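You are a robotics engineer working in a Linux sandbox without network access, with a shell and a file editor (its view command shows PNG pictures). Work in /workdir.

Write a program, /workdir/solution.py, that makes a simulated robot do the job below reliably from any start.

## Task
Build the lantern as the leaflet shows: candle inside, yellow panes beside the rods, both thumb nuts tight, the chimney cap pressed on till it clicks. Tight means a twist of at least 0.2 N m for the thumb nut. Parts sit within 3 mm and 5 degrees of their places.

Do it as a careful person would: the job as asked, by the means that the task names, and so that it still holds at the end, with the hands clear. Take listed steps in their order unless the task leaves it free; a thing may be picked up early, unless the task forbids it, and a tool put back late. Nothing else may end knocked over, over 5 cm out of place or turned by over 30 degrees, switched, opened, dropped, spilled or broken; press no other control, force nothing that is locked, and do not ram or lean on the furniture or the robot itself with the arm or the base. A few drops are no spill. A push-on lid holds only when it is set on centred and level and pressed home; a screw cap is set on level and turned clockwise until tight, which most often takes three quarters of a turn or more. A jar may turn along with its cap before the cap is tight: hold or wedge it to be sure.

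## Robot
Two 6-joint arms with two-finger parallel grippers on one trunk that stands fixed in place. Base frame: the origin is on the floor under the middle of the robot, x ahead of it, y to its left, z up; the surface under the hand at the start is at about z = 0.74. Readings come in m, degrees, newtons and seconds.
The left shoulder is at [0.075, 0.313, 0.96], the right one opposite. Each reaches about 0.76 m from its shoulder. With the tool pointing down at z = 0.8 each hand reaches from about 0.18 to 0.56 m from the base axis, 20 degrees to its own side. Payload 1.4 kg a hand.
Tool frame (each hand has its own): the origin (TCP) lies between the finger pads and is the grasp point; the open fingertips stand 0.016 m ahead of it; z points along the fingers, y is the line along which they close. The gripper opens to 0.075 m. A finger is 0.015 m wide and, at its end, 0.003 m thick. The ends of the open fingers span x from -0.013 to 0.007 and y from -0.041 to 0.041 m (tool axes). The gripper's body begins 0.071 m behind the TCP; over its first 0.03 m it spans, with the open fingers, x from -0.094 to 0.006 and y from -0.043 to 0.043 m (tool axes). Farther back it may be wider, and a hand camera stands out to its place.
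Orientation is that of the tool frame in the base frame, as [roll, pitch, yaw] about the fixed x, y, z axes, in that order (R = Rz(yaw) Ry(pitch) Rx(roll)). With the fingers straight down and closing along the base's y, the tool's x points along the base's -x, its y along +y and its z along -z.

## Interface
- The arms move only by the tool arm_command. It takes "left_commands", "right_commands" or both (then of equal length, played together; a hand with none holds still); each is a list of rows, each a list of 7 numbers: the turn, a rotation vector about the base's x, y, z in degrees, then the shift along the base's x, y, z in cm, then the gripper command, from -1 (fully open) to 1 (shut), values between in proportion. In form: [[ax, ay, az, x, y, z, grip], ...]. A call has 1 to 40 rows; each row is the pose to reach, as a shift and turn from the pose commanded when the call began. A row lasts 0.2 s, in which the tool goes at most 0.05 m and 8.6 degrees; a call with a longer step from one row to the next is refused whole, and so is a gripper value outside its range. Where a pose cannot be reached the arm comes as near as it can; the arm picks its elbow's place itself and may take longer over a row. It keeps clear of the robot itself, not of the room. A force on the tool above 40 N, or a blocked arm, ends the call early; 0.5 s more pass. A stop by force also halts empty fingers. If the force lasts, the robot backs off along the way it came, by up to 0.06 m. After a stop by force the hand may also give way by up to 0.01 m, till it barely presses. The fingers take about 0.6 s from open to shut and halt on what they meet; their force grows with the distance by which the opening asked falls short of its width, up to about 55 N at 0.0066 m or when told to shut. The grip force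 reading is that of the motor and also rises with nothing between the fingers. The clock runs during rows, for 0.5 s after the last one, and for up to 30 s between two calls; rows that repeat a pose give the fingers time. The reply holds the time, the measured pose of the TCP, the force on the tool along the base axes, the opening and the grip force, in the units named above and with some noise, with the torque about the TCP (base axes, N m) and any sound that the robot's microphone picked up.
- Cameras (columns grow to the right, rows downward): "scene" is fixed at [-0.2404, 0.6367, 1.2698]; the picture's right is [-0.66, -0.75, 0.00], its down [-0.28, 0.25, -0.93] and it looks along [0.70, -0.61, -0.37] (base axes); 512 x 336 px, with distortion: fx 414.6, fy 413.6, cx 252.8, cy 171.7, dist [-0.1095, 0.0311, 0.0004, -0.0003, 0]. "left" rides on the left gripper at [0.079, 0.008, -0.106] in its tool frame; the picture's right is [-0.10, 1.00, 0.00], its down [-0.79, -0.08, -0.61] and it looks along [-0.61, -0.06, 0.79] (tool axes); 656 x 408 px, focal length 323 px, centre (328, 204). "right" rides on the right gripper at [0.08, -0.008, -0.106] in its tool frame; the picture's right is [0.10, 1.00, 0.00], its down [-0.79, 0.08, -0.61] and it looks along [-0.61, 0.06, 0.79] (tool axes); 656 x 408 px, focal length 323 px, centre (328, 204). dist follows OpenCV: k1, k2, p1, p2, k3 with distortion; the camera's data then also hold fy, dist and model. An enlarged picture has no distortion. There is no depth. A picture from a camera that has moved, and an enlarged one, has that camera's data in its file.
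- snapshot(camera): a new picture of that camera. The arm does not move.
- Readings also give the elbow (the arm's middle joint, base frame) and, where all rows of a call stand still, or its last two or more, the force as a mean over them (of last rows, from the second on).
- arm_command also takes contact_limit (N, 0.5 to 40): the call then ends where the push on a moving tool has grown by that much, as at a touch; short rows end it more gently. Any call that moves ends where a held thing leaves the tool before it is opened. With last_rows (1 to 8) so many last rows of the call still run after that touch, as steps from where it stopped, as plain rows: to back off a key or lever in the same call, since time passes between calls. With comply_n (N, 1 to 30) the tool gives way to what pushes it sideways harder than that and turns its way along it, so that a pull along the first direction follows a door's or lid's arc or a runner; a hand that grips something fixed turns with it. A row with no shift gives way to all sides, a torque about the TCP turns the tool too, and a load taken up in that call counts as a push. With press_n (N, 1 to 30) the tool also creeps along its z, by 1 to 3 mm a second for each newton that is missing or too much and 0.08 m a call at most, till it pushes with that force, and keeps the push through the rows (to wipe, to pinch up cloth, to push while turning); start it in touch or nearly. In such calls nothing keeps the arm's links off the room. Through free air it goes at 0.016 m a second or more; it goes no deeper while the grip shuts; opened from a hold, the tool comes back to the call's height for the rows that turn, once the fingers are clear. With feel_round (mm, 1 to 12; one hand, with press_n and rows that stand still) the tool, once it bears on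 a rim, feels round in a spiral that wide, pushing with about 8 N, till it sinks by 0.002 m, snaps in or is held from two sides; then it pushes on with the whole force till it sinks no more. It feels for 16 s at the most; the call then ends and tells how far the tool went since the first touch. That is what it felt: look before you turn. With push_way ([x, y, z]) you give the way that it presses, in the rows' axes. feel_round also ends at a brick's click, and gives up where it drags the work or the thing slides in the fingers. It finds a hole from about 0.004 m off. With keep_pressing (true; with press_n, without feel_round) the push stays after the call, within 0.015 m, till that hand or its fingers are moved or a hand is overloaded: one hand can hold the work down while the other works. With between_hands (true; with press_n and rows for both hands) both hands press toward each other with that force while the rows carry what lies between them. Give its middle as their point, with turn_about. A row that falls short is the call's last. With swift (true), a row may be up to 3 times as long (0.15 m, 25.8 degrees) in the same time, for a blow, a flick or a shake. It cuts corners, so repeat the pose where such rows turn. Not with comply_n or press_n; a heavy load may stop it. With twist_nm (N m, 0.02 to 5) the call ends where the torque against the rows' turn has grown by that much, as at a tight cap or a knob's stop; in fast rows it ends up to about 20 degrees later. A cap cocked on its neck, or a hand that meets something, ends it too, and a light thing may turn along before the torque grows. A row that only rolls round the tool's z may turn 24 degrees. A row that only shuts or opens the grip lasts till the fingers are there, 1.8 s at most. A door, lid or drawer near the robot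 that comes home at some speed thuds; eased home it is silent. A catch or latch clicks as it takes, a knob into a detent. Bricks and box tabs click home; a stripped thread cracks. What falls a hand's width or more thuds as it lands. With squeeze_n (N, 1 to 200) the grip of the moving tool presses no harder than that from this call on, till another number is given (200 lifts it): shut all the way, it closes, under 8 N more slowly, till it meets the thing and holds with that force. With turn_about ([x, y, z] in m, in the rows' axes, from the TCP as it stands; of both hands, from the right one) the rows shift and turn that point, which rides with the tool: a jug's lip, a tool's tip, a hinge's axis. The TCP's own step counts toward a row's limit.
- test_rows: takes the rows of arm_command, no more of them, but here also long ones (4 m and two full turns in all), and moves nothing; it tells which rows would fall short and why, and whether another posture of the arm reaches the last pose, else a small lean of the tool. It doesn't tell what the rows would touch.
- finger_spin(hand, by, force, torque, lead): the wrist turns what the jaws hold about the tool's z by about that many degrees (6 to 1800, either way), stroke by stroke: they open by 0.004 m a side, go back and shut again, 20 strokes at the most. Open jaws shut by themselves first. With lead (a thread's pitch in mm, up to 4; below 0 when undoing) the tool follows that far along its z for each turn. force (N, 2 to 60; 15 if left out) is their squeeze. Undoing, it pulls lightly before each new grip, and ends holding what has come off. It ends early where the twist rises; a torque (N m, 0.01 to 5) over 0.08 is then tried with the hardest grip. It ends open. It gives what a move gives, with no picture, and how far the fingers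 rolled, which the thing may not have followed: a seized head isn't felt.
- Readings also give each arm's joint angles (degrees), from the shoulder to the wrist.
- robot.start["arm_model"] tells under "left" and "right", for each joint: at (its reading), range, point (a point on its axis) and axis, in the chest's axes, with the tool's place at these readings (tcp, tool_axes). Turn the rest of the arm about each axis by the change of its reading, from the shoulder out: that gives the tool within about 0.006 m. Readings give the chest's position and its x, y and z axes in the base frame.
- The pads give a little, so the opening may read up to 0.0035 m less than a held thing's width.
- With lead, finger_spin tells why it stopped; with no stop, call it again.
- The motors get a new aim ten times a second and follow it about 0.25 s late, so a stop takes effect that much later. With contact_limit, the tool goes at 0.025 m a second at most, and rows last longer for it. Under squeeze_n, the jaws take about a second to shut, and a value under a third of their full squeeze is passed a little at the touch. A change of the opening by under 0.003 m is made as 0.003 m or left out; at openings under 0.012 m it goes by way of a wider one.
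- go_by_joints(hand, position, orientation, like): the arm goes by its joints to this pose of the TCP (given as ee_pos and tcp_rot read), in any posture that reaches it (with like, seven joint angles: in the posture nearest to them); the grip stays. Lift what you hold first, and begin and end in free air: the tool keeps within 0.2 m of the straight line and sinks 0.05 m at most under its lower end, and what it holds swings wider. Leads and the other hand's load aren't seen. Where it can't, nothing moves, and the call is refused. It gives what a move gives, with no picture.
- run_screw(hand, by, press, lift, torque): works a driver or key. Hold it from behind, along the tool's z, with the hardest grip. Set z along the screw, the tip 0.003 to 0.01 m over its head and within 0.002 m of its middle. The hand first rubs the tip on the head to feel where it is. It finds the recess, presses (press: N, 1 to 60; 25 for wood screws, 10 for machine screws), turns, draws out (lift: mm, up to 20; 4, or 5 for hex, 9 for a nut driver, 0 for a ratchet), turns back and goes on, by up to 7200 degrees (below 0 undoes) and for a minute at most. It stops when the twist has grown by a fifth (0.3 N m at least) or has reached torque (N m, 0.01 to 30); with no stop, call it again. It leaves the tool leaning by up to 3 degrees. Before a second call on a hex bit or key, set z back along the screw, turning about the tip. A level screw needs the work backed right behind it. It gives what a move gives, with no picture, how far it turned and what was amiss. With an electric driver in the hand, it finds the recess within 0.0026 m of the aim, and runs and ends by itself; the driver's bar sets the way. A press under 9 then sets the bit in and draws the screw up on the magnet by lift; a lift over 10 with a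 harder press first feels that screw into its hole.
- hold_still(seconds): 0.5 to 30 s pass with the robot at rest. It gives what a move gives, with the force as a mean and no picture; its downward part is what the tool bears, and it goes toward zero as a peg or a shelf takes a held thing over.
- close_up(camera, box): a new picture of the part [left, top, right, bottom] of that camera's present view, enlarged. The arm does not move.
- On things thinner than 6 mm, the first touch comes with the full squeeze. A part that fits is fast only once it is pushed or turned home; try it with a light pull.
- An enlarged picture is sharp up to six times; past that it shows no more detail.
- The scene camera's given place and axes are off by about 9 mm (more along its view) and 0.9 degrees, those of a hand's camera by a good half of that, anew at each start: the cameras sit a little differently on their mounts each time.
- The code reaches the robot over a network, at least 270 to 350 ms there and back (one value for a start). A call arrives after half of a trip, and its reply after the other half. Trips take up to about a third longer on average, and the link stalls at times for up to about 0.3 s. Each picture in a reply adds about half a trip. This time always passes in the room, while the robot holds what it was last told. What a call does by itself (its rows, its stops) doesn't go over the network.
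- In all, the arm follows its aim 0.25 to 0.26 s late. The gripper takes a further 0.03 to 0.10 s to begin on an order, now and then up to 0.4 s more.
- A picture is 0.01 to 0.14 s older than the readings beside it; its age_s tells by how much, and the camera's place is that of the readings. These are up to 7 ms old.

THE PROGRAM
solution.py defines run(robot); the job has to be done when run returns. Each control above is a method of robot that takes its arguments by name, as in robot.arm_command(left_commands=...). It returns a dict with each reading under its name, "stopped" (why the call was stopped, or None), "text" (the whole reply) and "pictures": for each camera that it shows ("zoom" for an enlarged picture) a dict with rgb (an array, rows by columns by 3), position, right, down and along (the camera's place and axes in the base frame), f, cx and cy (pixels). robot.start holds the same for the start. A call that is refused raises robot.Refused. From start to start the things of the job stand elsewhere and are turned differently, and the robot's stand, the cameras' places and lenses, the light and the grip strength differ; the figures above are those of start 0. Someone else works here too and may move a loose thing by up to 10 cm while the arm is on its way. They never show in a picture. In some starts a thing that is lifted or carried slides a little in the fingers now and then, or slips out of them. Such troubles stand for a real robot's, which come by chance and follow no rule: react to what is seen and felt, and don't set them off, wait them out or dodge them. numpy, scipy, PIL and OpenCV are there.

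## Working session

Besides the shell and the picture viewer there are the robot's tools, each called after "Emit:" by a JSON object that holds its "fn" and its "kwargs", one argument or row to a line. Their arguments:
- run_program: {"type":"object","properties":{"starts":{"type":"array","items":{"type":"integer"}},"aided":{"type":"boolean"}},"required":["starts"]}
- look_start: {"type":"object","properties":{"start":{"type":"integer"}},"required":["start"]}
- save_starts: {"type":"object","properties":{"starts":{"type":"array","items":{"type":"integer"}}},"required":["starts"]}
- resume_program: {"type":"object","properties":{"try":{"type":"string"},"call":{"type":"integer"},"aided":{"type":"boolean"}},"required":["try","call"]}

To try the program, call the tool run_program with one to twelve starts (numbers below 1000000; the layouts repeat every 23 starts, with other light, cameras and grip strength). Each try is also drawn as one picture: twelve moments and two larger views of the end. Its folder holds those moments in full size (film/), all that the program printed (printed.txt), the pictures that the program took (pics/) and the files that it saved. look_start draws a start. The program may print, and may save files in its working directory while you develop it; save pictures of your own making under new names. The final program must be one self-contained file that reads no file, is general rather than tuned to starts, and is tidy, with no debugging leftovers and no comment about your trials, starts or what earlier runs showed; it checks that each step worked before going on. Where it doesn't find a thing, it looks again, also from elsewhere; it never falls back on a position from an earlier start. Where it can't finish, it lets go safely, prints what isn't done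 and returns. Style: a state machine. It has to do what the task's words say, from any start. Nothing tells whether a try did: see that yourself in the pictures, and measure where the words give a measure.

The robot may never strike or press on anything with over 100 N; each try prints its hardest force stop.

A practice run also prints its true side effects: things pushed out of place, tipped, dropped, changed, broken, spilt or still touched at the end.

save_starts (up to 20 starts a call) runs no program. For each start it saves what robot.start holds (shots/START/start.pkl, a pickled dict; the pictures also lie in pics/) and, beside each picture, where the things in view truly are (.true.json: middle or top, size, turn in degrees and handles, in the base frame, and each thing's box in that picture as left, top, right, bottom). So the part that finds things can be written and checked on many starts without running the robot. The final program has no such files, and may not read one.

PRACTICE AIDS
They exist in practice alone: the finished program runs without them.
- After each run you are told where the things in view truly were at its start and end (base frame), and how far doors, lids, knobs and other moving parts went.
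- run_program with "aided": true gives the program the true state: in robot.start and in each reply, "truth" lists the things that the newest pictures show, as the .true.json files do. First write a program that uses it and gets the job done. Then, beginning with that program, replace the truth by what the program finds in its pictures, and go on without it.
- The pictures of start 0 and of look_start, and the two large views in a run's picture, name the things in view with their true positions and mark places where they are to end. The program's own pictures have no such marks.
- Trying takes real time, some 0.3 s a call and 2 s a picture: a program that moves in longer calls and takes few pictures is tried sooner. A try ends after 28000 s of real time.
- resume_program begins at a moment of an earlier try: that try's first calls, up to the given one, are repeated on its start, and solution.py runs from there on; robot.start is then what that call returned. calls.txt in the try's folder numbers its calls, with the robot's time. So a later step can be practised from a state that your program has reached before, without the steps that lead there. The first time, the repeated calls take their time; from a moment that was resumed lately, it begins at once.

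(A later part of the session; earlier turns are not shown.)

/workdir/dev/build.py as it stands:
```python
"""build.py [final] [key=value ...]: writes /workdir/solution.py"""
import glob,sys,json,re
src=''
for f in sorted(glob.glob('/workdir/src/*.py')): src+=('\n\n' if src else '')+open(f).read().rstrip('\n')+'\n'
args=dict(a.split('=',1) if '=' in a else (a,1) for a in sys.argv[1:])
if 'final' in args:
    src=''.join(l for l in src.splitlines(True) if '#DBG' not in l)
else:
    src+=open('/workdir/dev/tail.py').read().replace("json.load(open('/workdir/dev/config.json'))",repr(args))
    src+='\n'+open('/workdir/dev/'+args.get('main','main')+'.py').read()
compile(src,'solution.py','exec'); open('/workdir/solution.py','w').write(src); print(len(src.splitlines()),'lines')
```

View /workdir/tmp/a.png

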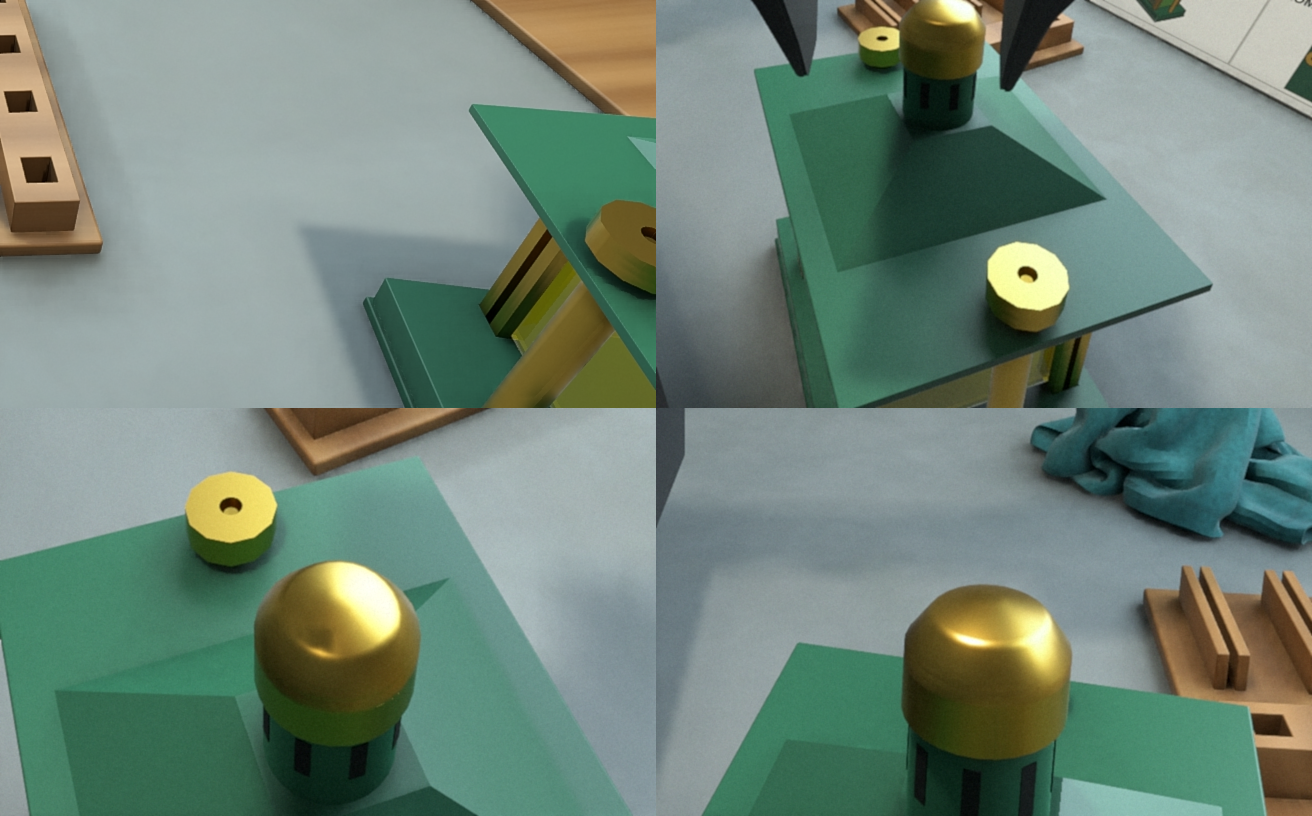

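```bash
cd /workdir && sed -n 1,110p runs/066_start350/calls.txt | awk '{printf "%s:%s:%s  ", $1,$2,substr($4,1,5)} END{print ""}'; echo; sed -n 1,100p runs/063_start339/calls.txt | awk '{printf "%s:%s:%s  ", $1,$2,substr($4,1,5)} END{print ""}'; cat runs/063_start339/printed.txt | head -3; grep -al "passed its limit" runs/*/trace.txt | tail -20; cat dev/tail.py | head -120
```

```text
1:0.2:snaps  2:0.9:snaps  3:5.2:arm_c  4:8.6:arm_c  5:9.1:snaps  6:13.8:arm_c  7:14.2:close  8:17.2:arm_c  9:17.6:close  10:23.1:arm_c  11:23.5:close  12:28.9:arm_c  13:29.3:close  14:34.2:arm_c  15:37.4:arm_c  16:37.8:close  17:40.9:arm_c  18:41.3:close  19:45.3:arm_c  20:45.7:close  21:48.4:arm_c  22:48.7:close  23:53.5:arm_c  24:55.5:arm_c  25:56.0:snaps  26:60.1:snaps  27:63.4:arm_c  28:63.8:snaps  29:64.8:snaps  30:65.6:snaps  31:69.2:arm_c  32:69.5:close  33:72.3:arm_c  34:72.7:close  35:77.6:arm_c  36:78.0:close  37:80.8:arm_c  38:81.2:close  39:86.0:arm_c  40:86.3:close  41:90.3:arm_c  42:90.7:close  43:97.5:arm_c  44:101.2:arm_c  45:101.6:close  46:104.8:arm_c  47:105.1:close  48:113.6:arm_c  49:114.0:close  50:118.1:arm_c  51:120.2:arm_c  52:121.5:arm_c  53:123.6:arm_c  54:129.0:arm_c  55:131.2:arm_c  56:132.4:arm_c  57:133.5:arm_c  58:135.6:arm_c  59:141.0:arm_c  60:141.5:close  61:145.8:arm_c  62:148.1:arm_c  63:149.4:arm_c  64:151.5:arm_c  65:154.5:arm_c  66:160.0:arm_c  67:162.2:arm_c  68:163.7:arm_c  69:165.3:arm_c  70:167.5:arm_c  71:180.9:arm_c  72:182.5:arm_c  73:182.9:close  74:189.2:arm_c  75:189.7:close  76:194.8:arm_c  77:195.9:arm_c  78:197.2:arm_c  79:202.2:arm_c  80:203.3:arm_c  81:204.6:arm_c  82:206.7:arm_c  83:208.6:arm_c  84:210.6:arm_c  85:212.5:arm_c  86:214.4:arm_c  87:216.3:arm_c  88:218.2:arm_c  89:219.8:arm_c  90:220.9:arm_c  91:222.5:arm_c  92:225.8:arm_c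  93:229.1:arm_c  94:229.6:close  95:241.3:arm_c  96:241.8:close  97:246.5:arm_c  98:246.8:close  99:252.0:arm_c  100:253.3:arm_c  101:254.5:arm_c  102:259.5:arm_c  103:260.8:arm_c  104:262.0:arm_c  105:264.1:arm_c  106:266.2:arm_c  107:268.1:arm_c  108:270.0:arm_c  109:272.0:arm_c  110:273.7:arm_c  

1:0.2:snaps  2:0.8:snaps  3:5.0:arm_c  4:9.0:arm_c  5:9.3:snaps  6:13.9:arm_c  7:14.2:close  8:16.6:arm_c  9:17.0:close  10:21.9:arm_c  11:22.2:close  12:24.4:arm_c  13:24.7:close  14:29.6:arm_c  15:32.4:arm_c  16:32.8:close  17:35.9:arm_c  18:36.2:close  19:40.1:arm_c  20:40.5:close  21:43.0:arm_c  22:43.4:close  23:47.0:arm_c  24:49.0:arm_c  25:49.3:snaps  26:52.7:snaps  27:55.7:arm_c  28:56.1:snaps  29:57.0:snaps  30:57.8:snaps  31:60.6:arm_c  32:60.9:close  33:64.2:arm_c  34:64.6:close  35:70.3:arm_c  36:70.6:close  37:74.6:arm_c  38:74.9:close  39:80.7:arm_c  40:81.1:close  41:85.4:arm_c  42:85.7:close  43:91.0:arm_c  44:91.4:close  45:95.5:arm_c  46:96.0:close  47:105.2:arm_c  48:105.6:close  49:109.8:arm_c  50:112.2:arm_c  51:113.5:arm_c  52:115.3:arm_c  53:122.5:arm_c  54:124.5:arm_c  55:125.8:arm_c  56:127.5:arm_c  57:129.6:arm_c  58:137.3:arm_c  59:137.7:close  60:144.9:arm_c  61:145.2:close  62:150.3:arm_c  63:151.7:arm_c  64:152.9:arm_c  65:157.8:arm_c  66:159.4:arm_c  67:160.7:arm_c  68:162.7:arm_c  69:164.6:arm_c  70:166.4:arm_c  71:168.3:arm_c  72:170.2:arm_c  73:172.0:arm_c  74:173.9:arm_c  75:175.8:arm_c  76:177.7:arm_c  77:179.2:arm_c  78:180.4:arm_c  79:182.0:arm_c  80:185.3:arm_c  81:186.5:arm_c  82:188.1:arm_c  83:191.3:arm_c  84:199.6:arm_c  85:199.9:close  86:204.2:arm_c  87:204.5:close  88:210.1:arm_c  89:210.4:close  90:215.7:arm_c  91:216.1:snaps  92:219.6:arm_c  93:219.9:snaps  94:223.1:arm_c  95:223.4:close  96:226.8:arm_c  97:227.2:close  98:235.2:arm_c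  99:235.6:close  100:240.9:arm_c  
draw_base: stopped in row 4 (left hand): the force on the tool passed its limit at 40 N (the readings are from after the stop); the commanded pose is now the measured one
draw_base: the base is not where it was
fetch: stopped in row 9 (left hand): the held thing left the tool; the commanded pose is now the measured one
runs/027_start0/trace.txt
runs/035_start146/trace.txt
runs/046_start225/trace.txt
runs/050_start265/trace.txt


# ---------------------------------------------------------------- development only
import pickle, os, json, time, sys, io
np.set_printoptions(precision=4, suppress=True, linewidth=200)
CONFIG = json.load(open('/workdir/dev/config.json'))
DEV = {'t0': time.time()}

class Wrap:
    def __init__(s, r):
        s.r, s.start, s.calls, s.Refused, s.truth, s.last = r, r.start, 0, r.Refused, r.start.get('truth'), r.start
        s.t = r.start.get('t', 0)
    def __getattr__(s, name):
        if name.startswith('__'): raise AttributeError(name)
        def call(**kw):
            s.calls += 1
            rep = getattr(s.r, name)(**kw)
            if 't' in rep: s.t = rep['t']; s.last = rep
            if rep.get('truth'): s.truth = rep['truth']
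            with open('replies.txt', 'a') as f:
                f.write(f"#{s.calls} {name} " + str({k: (len(v) if k.endswith('commands') else v) for k, v in kw.items()}) + ' ' + ' | '.join(
                    l for l in rep['text'].split('\n') if not any(w in l for w in ('elbow', 'chest', 'allow a turn'))) [:900] + '\n')
            return rep
        return call

class Quiet(tuple):
    def __str__(s): return ""

def fmt(v):
    if isinstance(v, np.ndarray) and v.shape == (4, 4): return f"[{(origin(v)*1e3).round(1)} yaw {yaw_of(v):.1f} lean {lean_of(v):.1f}]"
    if isinstance(v, np.ndarray) and v.shape == (6,): return str((v * [1e3, 1e3, 1e3, 1, 1, 1]).round(2))
    if isinstance(v, float): return f"{v:.4g}"
    return str(v)

def say(*a):
    r = DEV['robot']
    with open('trace.txt', 'a') as f: f.write(f"{r.calls} t{r.t:.0f}" + (f"/{time.time() - DEV['t0']:.0f}/{time.process_time():.0f} " if a[0] == '=====' else ' ') + ' '.join(fmt(v) for v in a) + '\n')

class P(pickle.Pickler):
    def persistent_id(s, o):
        if isinstance(o, Wrap): return 'robot'
        if isinstance(o, Kind): return 'kind:' + o.name
        if isinstance(o, (Shape, type)) or (callable(o) and getattr(o, '__module__', None) == __name__ and not hasattr(o, '__self__')):
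            for k, v in globals().items():
                if v is o: return 'g:' + k
        return None
class U(pickle.Unpickler):
    def persistent_load(s, k):
        return DEV.get('robot') if k == 'robot' else KINDS[k[5:]] if k.startswith('kind:') else globals()[k[2:]]
def dump(o, f):
    with open(f, 'wb') as h: P(h).dump(o)
def load(f): return U(open(f, 'rb')).load()
Picture.__getstate__ = lambda s: dict(data=dict(rgb=cv2.imencode('.png', s.rgb)[1], f=s.f, cx=s.centre[0] + .5, cy=s.centre[1] + .5), place=s.place, slack=s.slack,
                                      blockers=s.blockers, clear=cv2.imencode('.png', s.clear)[1], tag=getattr(s, 'tag', None))
def _set(s, d):
    d['data']['rgb'] = cv2.imdecode(d['data']['rgb'], 1); s.__init__(d['data'], d['place'], d['slack'])
    s.blockers, s.clear, s.tag = d['blockers'], cv2.imdecode(d['clear'], 0), d['tag']
Picture.__setstate__ = _set
Shape.__getstate__ = lambda s: {k: getattr(s, k) for k in ('lines', 'circles', 'cones', 'solids', 'smooth')}
Shape.smooth = False

def note(label, pictures, shape, fit, *more):
    if 'robot' not in DEV: return
    n = DEV['robot'].calls
    say(label, *((f"share {fit.share:.2f} n {fit.count}", fit.pose) if fit else ('none',)), *more)
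    os.makedirs('dbg', exist_ok=True)
    dump((label, pictures, shape, fit, more, DEV['robot'].truth), f"dbg/{n:03d}_{label.replace(' ', '_')}.pkl")

def checkpoint(job, name):
    os.makedirs('ck', exist_ok=True)
    dump(job, f"ck/{DEV['robot'].calls}.pkl"); say('=====', name)

def truth(name): return [t for t in DEV['robot'].truth or [] if name in t['name']]
```

```bash
cd /workdir && cat src/55_arm.py
```

```text
# ---------------------------------------------------------------- the arms


class Trouble(Exception):
    """A step went wrong in a way that another attempt may put right."""


Lens = namedtuple("Lens", "size f centre")


def read_tool(reply, hand):
    R = Rotation.from_euler("xyz", reply[f"{hand}_tcp_rot"], degrees=True).as_matrix()
    return pose(reply[f"{hand}_ee_pos"], R)


def read_camera(data):
    axes = np.column_stack([data["right"], data["down"], data["along"]])
    return pose(data["position"], Rotation.from_matrix(axes).as_matrix())


class Arm:
    """One arm. Its joints are springs with friction: forces are made by aiming past the wanted
    angles, and a fading shake frees the joints where the tool has to stand exactly."""

    SHAKE = vec(1, 1, -1, 1, 1, 1)
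    FADE = (1, -0.85, 0.7, -0.6, 0.5, -0.4, 0.3, -0.2, 0.1, 0)
    FRICTION = vec(0.15, 0.6, 0.2, 0.2, 0.1, 0.1)
    GENTLY = 0.5
    OPEN = 75 * MM

    def __init__(self, robot, hand, calibration):
        self.robot, self.hand, self.calibration = robot, hand, calibration
        self.held, self.busy_with, self.grip, self.heard = None, None, -1.0, ""
        data = robot.start["pictures"][hand]
        self.lens = Lens(vec(*np.shape(data["rgb"])[1::-1]), data["f"], vec(data["cx"], data["cy"]))
        self.read(robot.start)
        self.take_stock()

    def read(self, reply):
        self.q = backward(self.hand, read_tool(reply, self.hand))
        self.opening, self.moment = reply[f"{self.hand}_opening"], reply[f"{self.hand}_moment"]
        self.heard += reply["text"].partition("heard:")[2]

    def take_stock(self):
        """Go on from the measured pose."""
        self.goal, self.commanded = self.q, forward(self.hand, self.q)

    @property
    def pose(self):
        return self.calibration.tool(self.hand, self.q)

    @property
    def aimed(self):
        """The pose that the tool was last sent to."""
        return self.calibration.tool(self.hand, self.goal)

    @property
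    def camera(self):
        return self.calibration.camera(self.hand, self.q)

    @property
    def shape(self):
        return hand_shape(self.opening, True)

    @property
    def clicked(self):
        """Whether a catch has been heard to take since the hand last took hold of something."""
        return "snap" in self.heard or "click" in self.heard

    def joints(self, T):
        return self.calibration.joints(self.hand, T)

    def room(self, T):
        return joint_room(self.joints(T))

    def aim(self, q, push=(0, 0, 0), at=(0, 0, 0)):
        """The pose to command so that at the angles q the tool bears its load and pushes."""
        torques = joint_torques(self.hand, q, push, at)
        if self.held:
            centre = apply(self.held.local, self.held.shape.middle)
            torques += joint_torques(self.hand, q, Z * self.held.kind.weight, centre)
        return forward(self.hand, np.clip(q + torques / JOINT_SPRING, JOINT_LOW, JOINT_HIGH))

    def row(self, aim, start):
        rotation = turn_of(aim[:3, :3] @ start[:3, :3].T)
        return [float(v) for v in (*rotation, *100 * (origin(aim) - origin(start)), self.grip)]

    def play(self, joints, push=(0, 0, 0), at=(0, 0, 0), **options):
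        self.goal = joints[-1]
        return send({self: [self.aim(q, push, at) for q in joints]}, **options)

    def line(self, T, stride, start=None):
        """Joint angles along a straight line, a stride apart."""
        start = self.aimed if start is None else start
        step = step_between(start, T)
        count = int(max(length(step[:3]), length(step[3:]) * 4 * MM) / stride) + 1
        return [self.joints(between(start, T, (k + 1) / count)) for k in range(count)]

    def move(self, T, stride=15 * MM, **options):
        """Go straight to a pose, leading each joint by what its friction would hold it back."""
        joints = self.line(T, stride)
        lead = self.FRICTION * np.clip((joints[-1] - self.q) / 0.5, -1, 1)
        self.play([q + lead for q in joints], **options)
        self.goal = joints[-1]

    def settle(self, lead_in, size=1.0, **options):
        """Go along the joint angles and come to rest exactly on the last; for free air only."""
        q = lead_in[-1]
        self.play([*lead_in, *(q + size * f * self.SHAKE for f in self.FADE)], **options)
        miss = self.q - q
        trust = np.clip(np.abs(miss).max() / 0.3 - 0.3, 0.2, 1)
        self.commanded = forward(self.hand, backward(self.hand, self.commanded) + trust * miss)
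        return length(origin(self.pose) - origin(self.aimed))

    def twist(self, joints, **options):
        """Turn what is gripped along the joint angles, bearing lightly on it; gives the torque felt."""
        self.play(joints, -2 * Z, **options)
        return self.moment[2]

    def grips(self, kind):
        """Whether the fingers are shut on something as thick as this kind of thing."""
        return self.grip > 0.99 and max(kind.width - 4, kind.width / 2) < self.opening / MM < kind.width + 3

    def grip_for(self, opening):
        return float(np.clip(1 - 2 * opening / self.OPEN, -1, 1))

    def set_fingers(self, opening, **options):
        self.grip = self.grip_for(opening)
        self.play([self.goal], **options)

    def shut(self, squeeze):
        self.set_fingers(0, squeeze_n=squeeze)
        self.play([self.goal] * 2)


def send(moves, **options):
    """Command each arm's list of poses, all arms together; gives the last reply."""
    arms, longest = list(moves), vec(0.045, 7.5) * (3 if options.get("swift") else 1)
    stages = [[arm.commanded for arm in arms]]
    for aims in zip(*moves.values()):
        pairs = list(zip(stages[-1], aims))
        steps = np.array([step_between(*pair) for pair in pairs]).reshape(-1, 2, 3)
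        count = int((np.linalg.norm(steps, axis=2) / longest).max()) + 1
        stages += [[between(*pair, (k + 1) / count) for pair in pairs] for k in range(count)]
    while len(stages) > 1:
        rows = np.array([[arm.row(aim, arm.commanded) for arm, aim in zip(arms, aims)]
                         for aims in stages[1:41]])
        count = int((np.linalg.norm(rows[:, :, :3], axis=2).max(1) < 175).cumprod().sum())
        commands = {f"{arm.hand}_commands": rows[:count, k].tolist() for k, arm in enumerate(arms)}
        reply, stages = arms[0].robot.arm_command(**commands, **options), stages[count:]
        stopped = reply["stopped"] or next((key for key in reply if "out of reach" in key), None)
        for arm, aim in zip(arms, stages[0]):
            arm.commanded = aim
            arm.read(reply)
            if stopped:
                arm.take_stock()
        if stopped:
            raise Trouble(stopped)
    return reply
```

```bash
cd /workdir && cat dev/main.py; cat dev/slides.py; python3 dev/build.py until=fetch:candle; for r in 027_start0 035_start146 046_start225 050_start265; do grep -a -B3 "passed its limit" runs/$r/trace.txt | cut -c1-220; echo; done
```

```text
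def against_truth(w, thing, T):
    """the fitted pose's centre relative to the base, less the true one (base axes, mm)"""
    b = truth('lantern base'); nm = {'post': 'grooved post', 'red pane': 'red glass', 'yellow pane': 'yellow glass', 'candle': 'candle', 'roof': 'lantern roof', 'nut': 'thumb nut', 'cap': 'chimney cap'}[thing.kind.name]
    ts = truth(nm)
    if not b or not ts: return ''
    rel = apply(T, thing.shape.middle) - w.base.centre
    t = min(ts, key=lambda t: length(np.subtract(t['centre'], b[0]['centre']) - rel))
    return f"vs truth {((rel - np.subtract(t['centre'], b[0]['centre'])) * 1e3).round(1)} tilt {t.get('tilt')}"

def checkpoint(job, state):
    os.makedirs('ck', exist_ok=True); job.state = state
    if state == 'fetch': DEV['fresh'] = job.part.local is job.part.slot
    dump(job, f"ck/{DEV['robot'].calls}.pkl"); say('=====', state, job.part.kind.name if job.part and state in ('fetch', 'regrip') else '')
    if 'lookouts' in CONFIG and state == 'choose':
        say('things', *(f"{t.kind.name} {fmt(t.pose)}" for t in job.things if t.parent is None))
        for k, (arm, picture) in enumerate(job.lookouts(job.right)): dump((picture, DEV['robot'].truth), f'dbg/lookout{k}.pkl')
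        return True
    return CONFIG.get('until') in (state, f'{state}:{job.part and job.part.kind.name}') or job.setbacks > int(CONFIG.get('setbacks', 99)) or os.path.exists('/workdir/STOP')

def run(robot):
    robot = DEV['robot'] = Wrap(robot)
    for k in CONFIG.get('skip', '').split(','): FITTINGS.pop(k.replace('_', ' '), None)
    try:
        if 'ck' in CONFIG:
            job = load('/workdir/runs/' + CONFIG['ck'] + '.pkl'); robot.calls = int(CONFIG['ck'].split('/')[-1])
            if 'do' in CONFIG: exec(open(f"/workdir/dev/{CONFIG['do']}.py").read(), globals(), globals().update(job=job, robot=robot) or globals())
            state = CONFIG.get('state', job.state)
        else:
            job, state = Job(robot), 'survey'
        job.work(state)
        if 'after' in CONFIG: exec(open(f"/workdir/dev/{CONFIG['after']}.py").read(), globals().update(job=job, robot=robot) or globals())
        say('END')
    except Exception:
        import traceback; say(traceback.format_exc())
    print(' ' * 2500)

if 'drop' in CONFIG:
    DROPS = [int(v) for v in CONFIG['drop'].split(',')]
    _stand_by, LANDED = Job.stand_by, []
    def stand_by(self, arm, place):
        n = sum(t.fitted for t in self.things)
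        if n not in DROPS or not DEV.get('fresh'): return _stand_by(self, arm, place)
        DROPS.remove(n); r = DEV['robot']; thing = arm.held
        rng = np.random.default_rng(int(abs(r.start['left_ee_pos'][0]) * 1e4) + n + int(CONFIG.get('seed', 0)))
        T = self.holding(arm, place, FITTINGS[thing.kind.name].entry + 14 * MM)
        self.travel(self.other(arm), self.watching(arm, place, T))
        path = self.route(arm, T)
        if path is None: self.park(self.other(arm)); path = self.route(arm, T)
        k = int(rng.integers(0, 6)); real = r.r
        class Opener:
            def arm_command(s, **kw):
                rows = kw[arm.hand + '_commands'][:k + 2]
                for row in rows[k:]: row[6] = arm.grip_for((thing.kind.width + 16) * MM)
                return real.arm_command(**{arm.hand + '_commands': rows})
        r.r = Opener()
        with suppress(Trouble): arm.play(path)
        r.r = real; arm.take_stock(); arm.grip = arm.grip_for((thing.kind.width + 16) * MM)
        r.hold_still(seconds=1)
        for cam in ('scene', 'right', 'left'):
            r.snapshot(camera=cam)
            say('dropped', k, cam, arm.pose, [(t['centre'], t.get('yaw'), t.get('tilt')) for t in truth(thing.kind.name.split()[-1]) if t.get('tilt', 0) > 2 or t['centre'][2] > 0.817 and 'stand' not in t['name']])
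        if 'pretend' in CONFIG:
            arm.held = arm.busy_with = None; arm.move(rise(arm.pose, 0.03))
            self.things.remove(thing); pics = [self.look_round(arm, 0)]
            ts = [t for t in truth(thing.kind.name.split()[0] + ' glass') if all(length(np.subtract(t['centre'], c)) > 0.012 for c in LANDED + [o.centre for o in self.things if o.shape is PANE and not o.fitted])]
            spot = vec(*ts[0]['centre']) if ts else self.rack.centre; LANDED.append(spot.copy()); trs = list(r.truth)
            spot = spot + rng.normal(size=3) * 0.012; tried = []
            points = spot + 0.05 * np.vstack([np.eye(3), -np.eye(3)]) * (1, 1, 0.4)
            for viewer, el in ((arm, 70), (arm, 54), (arm, 36), (arm, 54), (self.right, 50)):
                with suppress(Trouble):
                    self.travel(viewer, self.vantage(viewer, (), points, 0.28, el, tried=tried))
                    pics.append(self.look(viewer, spot + 2.5 * (points - spot), 3.5)); pics[-1].blockers = self.blockers(viewer, ()); tried.append(unit(spot - pics[-1].eye))
            self.park(self.right)
            dump((pics, trs + list(r.truth), thing.kind, spot, LANDED[-1], self), f'dbg/drop{n}.pkl')
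            say('landed', k, [(t['name'][:3], t['centre'], t.get('yaw'), t.get('tilt'), t.get('foot_top_z')) for t in truth('glass') if t.get('tilt', 0) > 3 or abs(t['centre'][2] - 0.802) > 0.002], self.rack.pose)
            self.things.append(thing); thing.parent, thing.local, thing.fitted = self.base, place, True
            self.part = None
            if not DROPS: self.setbacks = 1000
        raise Trouble('dropped on purpose')
    Job.stand_by = stand_by
import re,glob,sys,numpy as np
rows=[]
for r in sorted(glob.glob('/workdir/runs/0[4-9]*_start*')):
    n=int(r.split('/')[-1][:3])
    if n not in (44,45,46,47,50,54,58) and n<59: continue
    try: L=open(r+'/trace.txt',errors='ignore').read().splitlines()
    except: continue
    rep={}
    for l in open(r+'/replies.txt',errors='ignore'):
        m=re.match(r'#(\d+) ',l)
        if m: rep[int(m[1])]=l
    cur=None
    for l in L:
        m=re.match(r'(\d+) t\S+ ===== fetch (.*)',l)
        if m: cur=dict(name=m[2].strip(),run=r.split('/')[-1]); continue
        if cur is None: continue
        m=re.match(r'(\d+) t\S+ shut ',l)
        if m: cur['shut']=int(m[1])
        m=re.match(r'(\d+) t\S+ observe .* share (\S+) n \d+ \[\[.*?\] yaw .*?\] \[(.*?)\]',l)
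        if m and 'shut' in cur:
            st=np.array(m[3].split(),float); k=cur['shut']
            hand='left' if 'left_commands' in rep[k] else 'right'
            def op(c):
                while 'opening' not in rep[c]: c-=1
                return float(re.search(hand+r'_opening: (\S+)',rep[c])[1])*1e3,float(re.search(hand+r'_gripper_force: (\S+)',rep[c])[1])
            rows.append((cur['name'],cur['run'],k,float(m[2]),st,op(k),op(k+1),op(int(m[1])))); cur=None
for name in ('candle','post','pane','roof','nut','cap'):
    R=[x for x in rows if name in x[0]]
    d=np.array([np.linalg.norm(x[4][:3]) for x in R])
    print(name,len(R),'pct',np.percentile(d,[50,90,95,100]).round(1))
    if name=='pane':
        print(' opening drop at lift',np.unique(np.round([x[5][0]-x[6][0] for x in R],1),return_counts=True), np.unique(np.round([x[5][0]-x[7][0] for x in R],1),return_counts=True))
    for x in R:
        if np.linalg.norm(x[4][:3])>5.5 or np.abs(x[4][3:]).max()>4 and name in('pane','post'): print('   ',x[1:4],x[4],*x[5:])
2840 lines
205 t502 ===== find 
210 t514 seen_at nut share 0.16 n 295 [[293.9  38.6 883.2] yaw 79.5 lean 0.5] [-23.09  -0.87   9.17  -0.11  -0.48  -0.17] 0
222 t538 identify nut share 0.01 n 210 [[204.5 221.8 740.8] yaw -0.0 lean 0.0]  [(np.float64(0.03), 'nut', 0), (np.float64(0.0), 'nut', 23), (np.float64(0.0), 'nut', 25), (np.float64(0.0), 'nut', 52), (np.float64(0.0), '
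229 t556 TROUBLE find stopped in row 4 (right hand): the force on the tool passed its limit at 40 N (the readings are from after the stop); the commanded pose is now the measured one

93 t232/250/54 ===== fetch nut
95 t242 refresh nut share 0.86 n 149 [[ 420.  -276.1  738.4] yaw 0.1 lean 0.2] [ 0.68  3.01  0.92 -0.07 -0.11  0.08]
96 t246 at grasp [ -1.64   0.91 -14.78  -0.36  -0.71  -0.02]
97 t248 TROUBLE fetch stopped in row 1 (right hand): the force on the tool passed its limit at 40 N (the readings are from after the stop); the commanded pose is now the measured one

575 t1314 press 30 [  0.622   -2.415  -10.8494]  [-0.9, -0.9, 28.1] 25.9
576 t1316 press 33 [  0.5969  -2.7426 -11.2274]  [-1.7, -0.4, 32.1] 25.9
577 t1317 press 36 [  0.7126  -2.6274 -11.5453]  [-2.7, -4.0, 34.2] 26
578 t1318 TROUBLE press stopped in row 2 (right hand): the force on the tool passed its limit at 42 N (the readings are from after the stop); the commanded pose is now the measured one

658 t1484 press 9 [-0.1136 -0.073  -3.2806]  [-1.9, -1.7, 6.0] 26.1
659 t1486 press 12 [-0.736   0.2453 -4.0604]  [0.2, 0.7, 10.7] 26.4
660 t1487 press 15 [-0.5205 -0.0625 -4.5748]  [-0.7, -1.6, 12.5] 26.7
661 t1489 TROUBLE press stopped in row 3 (right hand): the force on the tool passed its limit at 40 N (the readings are from after the stop); the commanded pose is now the measured one
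--
701 t1590 press 27 [  1.0215   4.9726 -13.3172]  [-1.0, 0.5, 26.4] 27
702 t1592 press 30 [  0.5315   4.4103 -14.0662]  [0.9, 0.3, 30.6] 27
703 t1593 press 33 [  0.2399   4.3236 -14.5698]  [0.7, -0.8, 33.5] 27.3
704 t1594 TROUBLE press stopped in row 3 (left hand): the force on the tool passed its limit at 40 N (the readings are from after the stop); the commanded pose is now the measured one
--
744 t1688 press 30 [  1.7001   4.2695 -14.2217]  [1.6, -0.6, 30.2] 27.6
745 t1689 press 33 [  1.3985   4.5902 -15.0327]  [-1.5, 2.1, 31.6] 27.6
746 t1690 press 36 [  1.8004   4.8935 -15.5052]  [-1.5, -0.7, 36.0] 27.6
747 t1692 TROUBLE press stopped in row 2 (left hand): the force on the tool passed its limit at 42 N (the readings are from after the stop); the commanded pose is now the measured one
--
786 t1779 press 30 [ -2.5328   0.8036 -13.8203]  [-0.3, 0.2, 29.9] 27
787 t1780 press 33 [ -3.1102   0.8158 -14.4086]  [0.3, -2.8, 33.4] 27.3
788 t1782 press 36 [ -3.5956   0.8393 -15.117 ]  [0.0, -0.6, 36.2] 27.3
789 t1783 TROUBLE press stopped in row 3 (left hand): the force on the tool passed its limit at 40 N (the readings are from after the stop); the commanded pose is now the measured one
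--
827 t1867 press 27 [  0.8508   4.1736 -12.4779]  [0.4, -0.6, 27.3] 27
828 t1869 press 30 [  1.436    4.9024 -13.8753]  [-0.1, -0.9, 29.7] 27
829 t1870 press 33 [  1.1478   4.8267 -14.8787]  [-1.2, 1.1, 32.7] 27.3
830 t1872 TROUBLE press stopped in row 3 (left hand): the force on the tool passed its limit at 40 N (the readings are from after the stop); the commanded pose is now the measured one
--
870 t1964 press 30 [  1.9176   4.9453 -13.7687]  [-0.8, -0.8, 29.1] 27.3
871 t1965 press 33 [  0.6578   4.0755 -14.3853]  [2.2, -2.0, 34.5] 27.3
872 t1966 press 36 [  0.6661   4.0851 -14.9756]  [1.3, 0.9, 35.9] 27.6
873 t1968 TROUBLE press stopped in row 2 (left hand): the force on the tool passed its limit at 40 N (the readings are from after the stop); the commanded pose is now the measured one
```

Emit:
{"fn": "run_program", "kwargs": {
  "starts": [350,339],
  "aided": true
}}

```text
start 350: the program ran to its end; ended at 330 s after 137 calls; force stops 1, the hardest at 40 N; side effects: none; picture: runs/067_start350/film.png
truly, at the start (base frame, m): lantern base middle [0.505, 0.171, 0.813], turned -76.0 degrees; grooved post middle [0.561, 0.337, 0.812], turned -108.0 degrees; grooved post middle [0.517, 0.352, 0.812], turned -108.0 degrees; grooved post middle [0.473, 0.366, 0.812], turned -108.0 degrees; grooved post middle [0.43, 0.381, 0.812], turned -108.0 degrees; red glass pane middle [0.593, 0.439, 0.802], turned -108.0 degrees; red glass pane middle [0.549, 0.453, 0.802], turned -108.0 degrees; yellow glass pane middle [0.508, 0.467, 0.802], turned -108.0 degrees; yellow glass pane middle [0.465, 0.481, 0.802], turned -108.0 degrees; pillar candle middle [0.397, 0.013, 0.77], turned 74.0 degrees; lantern roof middle [0.595, -0.11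, 0.781], turned -90.0 degrees; thumb nut middle [0.383, -0.076, 0.747], turned -153.0 degrees; thumb nut middle [0.485, -0.137, 0.757], turned 90.0 degrees; chimney cap middle [0.466, -0.255, 0.752], turned 95.0 degrees; square parts board middle [0.56, -0.11, 0.745], turned -90.0 degrees; teal t-shirt middle [0.503, 0.689, 0.772], its own corners (two of the hem, then the upper outer ends) [[0.424, 0.685, 0.741], [0.496, 0.693, 0.741], [0.552, 0.591, 0.741], [0.448, 0.766, 0.741]], the middle of its top edge [0.587, 0.666, 0.745], 20% lying open
truly, at the end (base frame, m): lantern base middle [0.296, -0.018, 0.813], turned -86.0 degrees; grooved post middle [0.561, 0.337, 0.812], turned -108.0 degrees; grooved post middle [0.517, 0.352, 0.812], turned -108.0 degrees; grooved post middle [0.473, 0.366, 0.812], turned -108.0 degrees; grooved post middle [0.43, 0.381, 0.812], turned -108.0 degrees; red glass pane middle [0.593, 0.439, 0.802], turned -108.0 degrees; red glass pane middle [0.549, 0.453, 0.802], turned -108.0 degrees; yellow glass pane middle [0.508, 0.467, 0.802], turned -108.0 degrees; yellow glass pane middle [0.465, 0.481, 0.802], turned -108.0 degrees; pillar candle middle [0.241, -0.226, 0.77], turned 44.0 degrees; lantern roof middle [0.595, -0.11, 0.781], turned -90.0 degrees; thumb nut middle [0.299, -0.276, 0.747], turned 177.0 degrees; thumb nut middle [0.485, -0.137, 0.757], turned 90.0 degrees; chimney cap middle [0.466, -0.255, 0.752], turned 95.0 degrees; square parts board middle [0.56, -0.11, 0.745], turned -90.0 degrees; striped cloth middle [0.477, -0.415, 0.761], its own corners [[0.583, -0.401, 0.753], [0.55, -0.493, 0.741], [0.472, -0.466, 0.788], [0.414, -0.319, 0.741]], 25% lying open

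start 339: the program ran to its end; ended at 193 s after 87 calls; force stops 0; side effects: none; picture: runs/067_start339/film.png
truly, at the start (base frame, m): lantern base middle [0.465, 0.146, 0.813], turned -78.0 degrees; grooved post middle [0.6, 0.362, 0.812], turned -82.0 degrees; grooved post middle [0.555, 0.356, 0.812], turned -82.0 degrees; grooved post middle [0.509, 0.349, 0.812], turned -82.0 degrees; grooved post middle [0.464, 0.343, 0.812], turned -82.0 degrees; red glass pane middle [0.584, 0.467, 0.802], turned -82.0 degrees; red glass pane middle [0.539, 0.461, 0.802], turned -82.0 degrees; yellow glass pane middle [0.496, 0.455, 0.802], turned -82.0 degrees; yellow glass pane middle [0.451, 0.448, 0.802], turned -82.0 degrees; pillar candle middle [0.421, -0.011, 0.77], turned -145.0 degrees; lantern roof middle [0.655, -0.128, 0.781], turned -174.0 degrees; thumb nut middle [0.498, -0.069, 0.757], turned 115.0 degrees; thumb nut middle [0.485, -0.137, 0.757], turned 90.0 degrees; chimney cap middle [0.419, -0.204, 0.752], turned 144.0 degrees; striped cloth middle [0.477, -0.415, 0.761], its own corners [[0.583, -0.401, 0.753], [0.55, -0.493, 0.741], [0.472, -0.466, 0.788], [0.414, -0.319, 0.741]], 25% lying open; teal t-shirt middle [0.503, 0.689, 0.772], its own corners (two of the hem, then the upper outer ends) [[0.424, 0.685, 0.741], [0.496, 0.693, 0.741], [0.552, 0.591, 0.741], [0.448, 0.766, 0.741]], the middle of its top edge [0.587, 0.667, 0.745], 20% lying open
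truly, at the end (base frame, m): lantern base middle [0.288, -0.017, 0.813], turned -83.0 degrees; grooved post middle [0.6, 0.362, 0.812], turned -82.0 degrees; grooved post middle [0.555, 0.356, 0.812], turned -82.0 degrees; grooved post middle [0.509, 0.349, 0.812], turned -82.0 degrees; grooved post middle [0.464, 0.343, 0.812], turned -82.0 degrees; red glass pane middle [0.584, 0.467, 0.802], turned -82.0 degrees; red glass pane middle [0.539, 0.461, 0.802], turned -82.0 degrees; yellow glass pane middle [0.496, 0.455, 0.802], turned -82.0 degrees; yellow glass pane middle [0.451, 0.448, 0.802], turned -82.0 degrees; pillar candle middle [0.303, -0.272, 0.77], turned 170.0 degrees; lantern roof middle [0.655, -0.128, 0.781], turned -174.0 degrees; thumb nut middle [0.498, -0.069, 0.757], turned 115.0 degrees; thumb nut middle [0.485, -0.137, 0.757], turned 90.0 degrees; chimney cap middle [0.419, -0.204, 0.752], turned 144.0 degrees; square parts board middle [0.56, -0.11, 0.745], turned -90.0 degrees; striped cloth middle [0.477, -0.415, 0.761], its own corners [[0.583, -0.401, 0.753], [0.55, -0.493, 0.741], [0.472, -0.466, 0.788], [0.414, -0.319, 0.741]], 25% lying open
```

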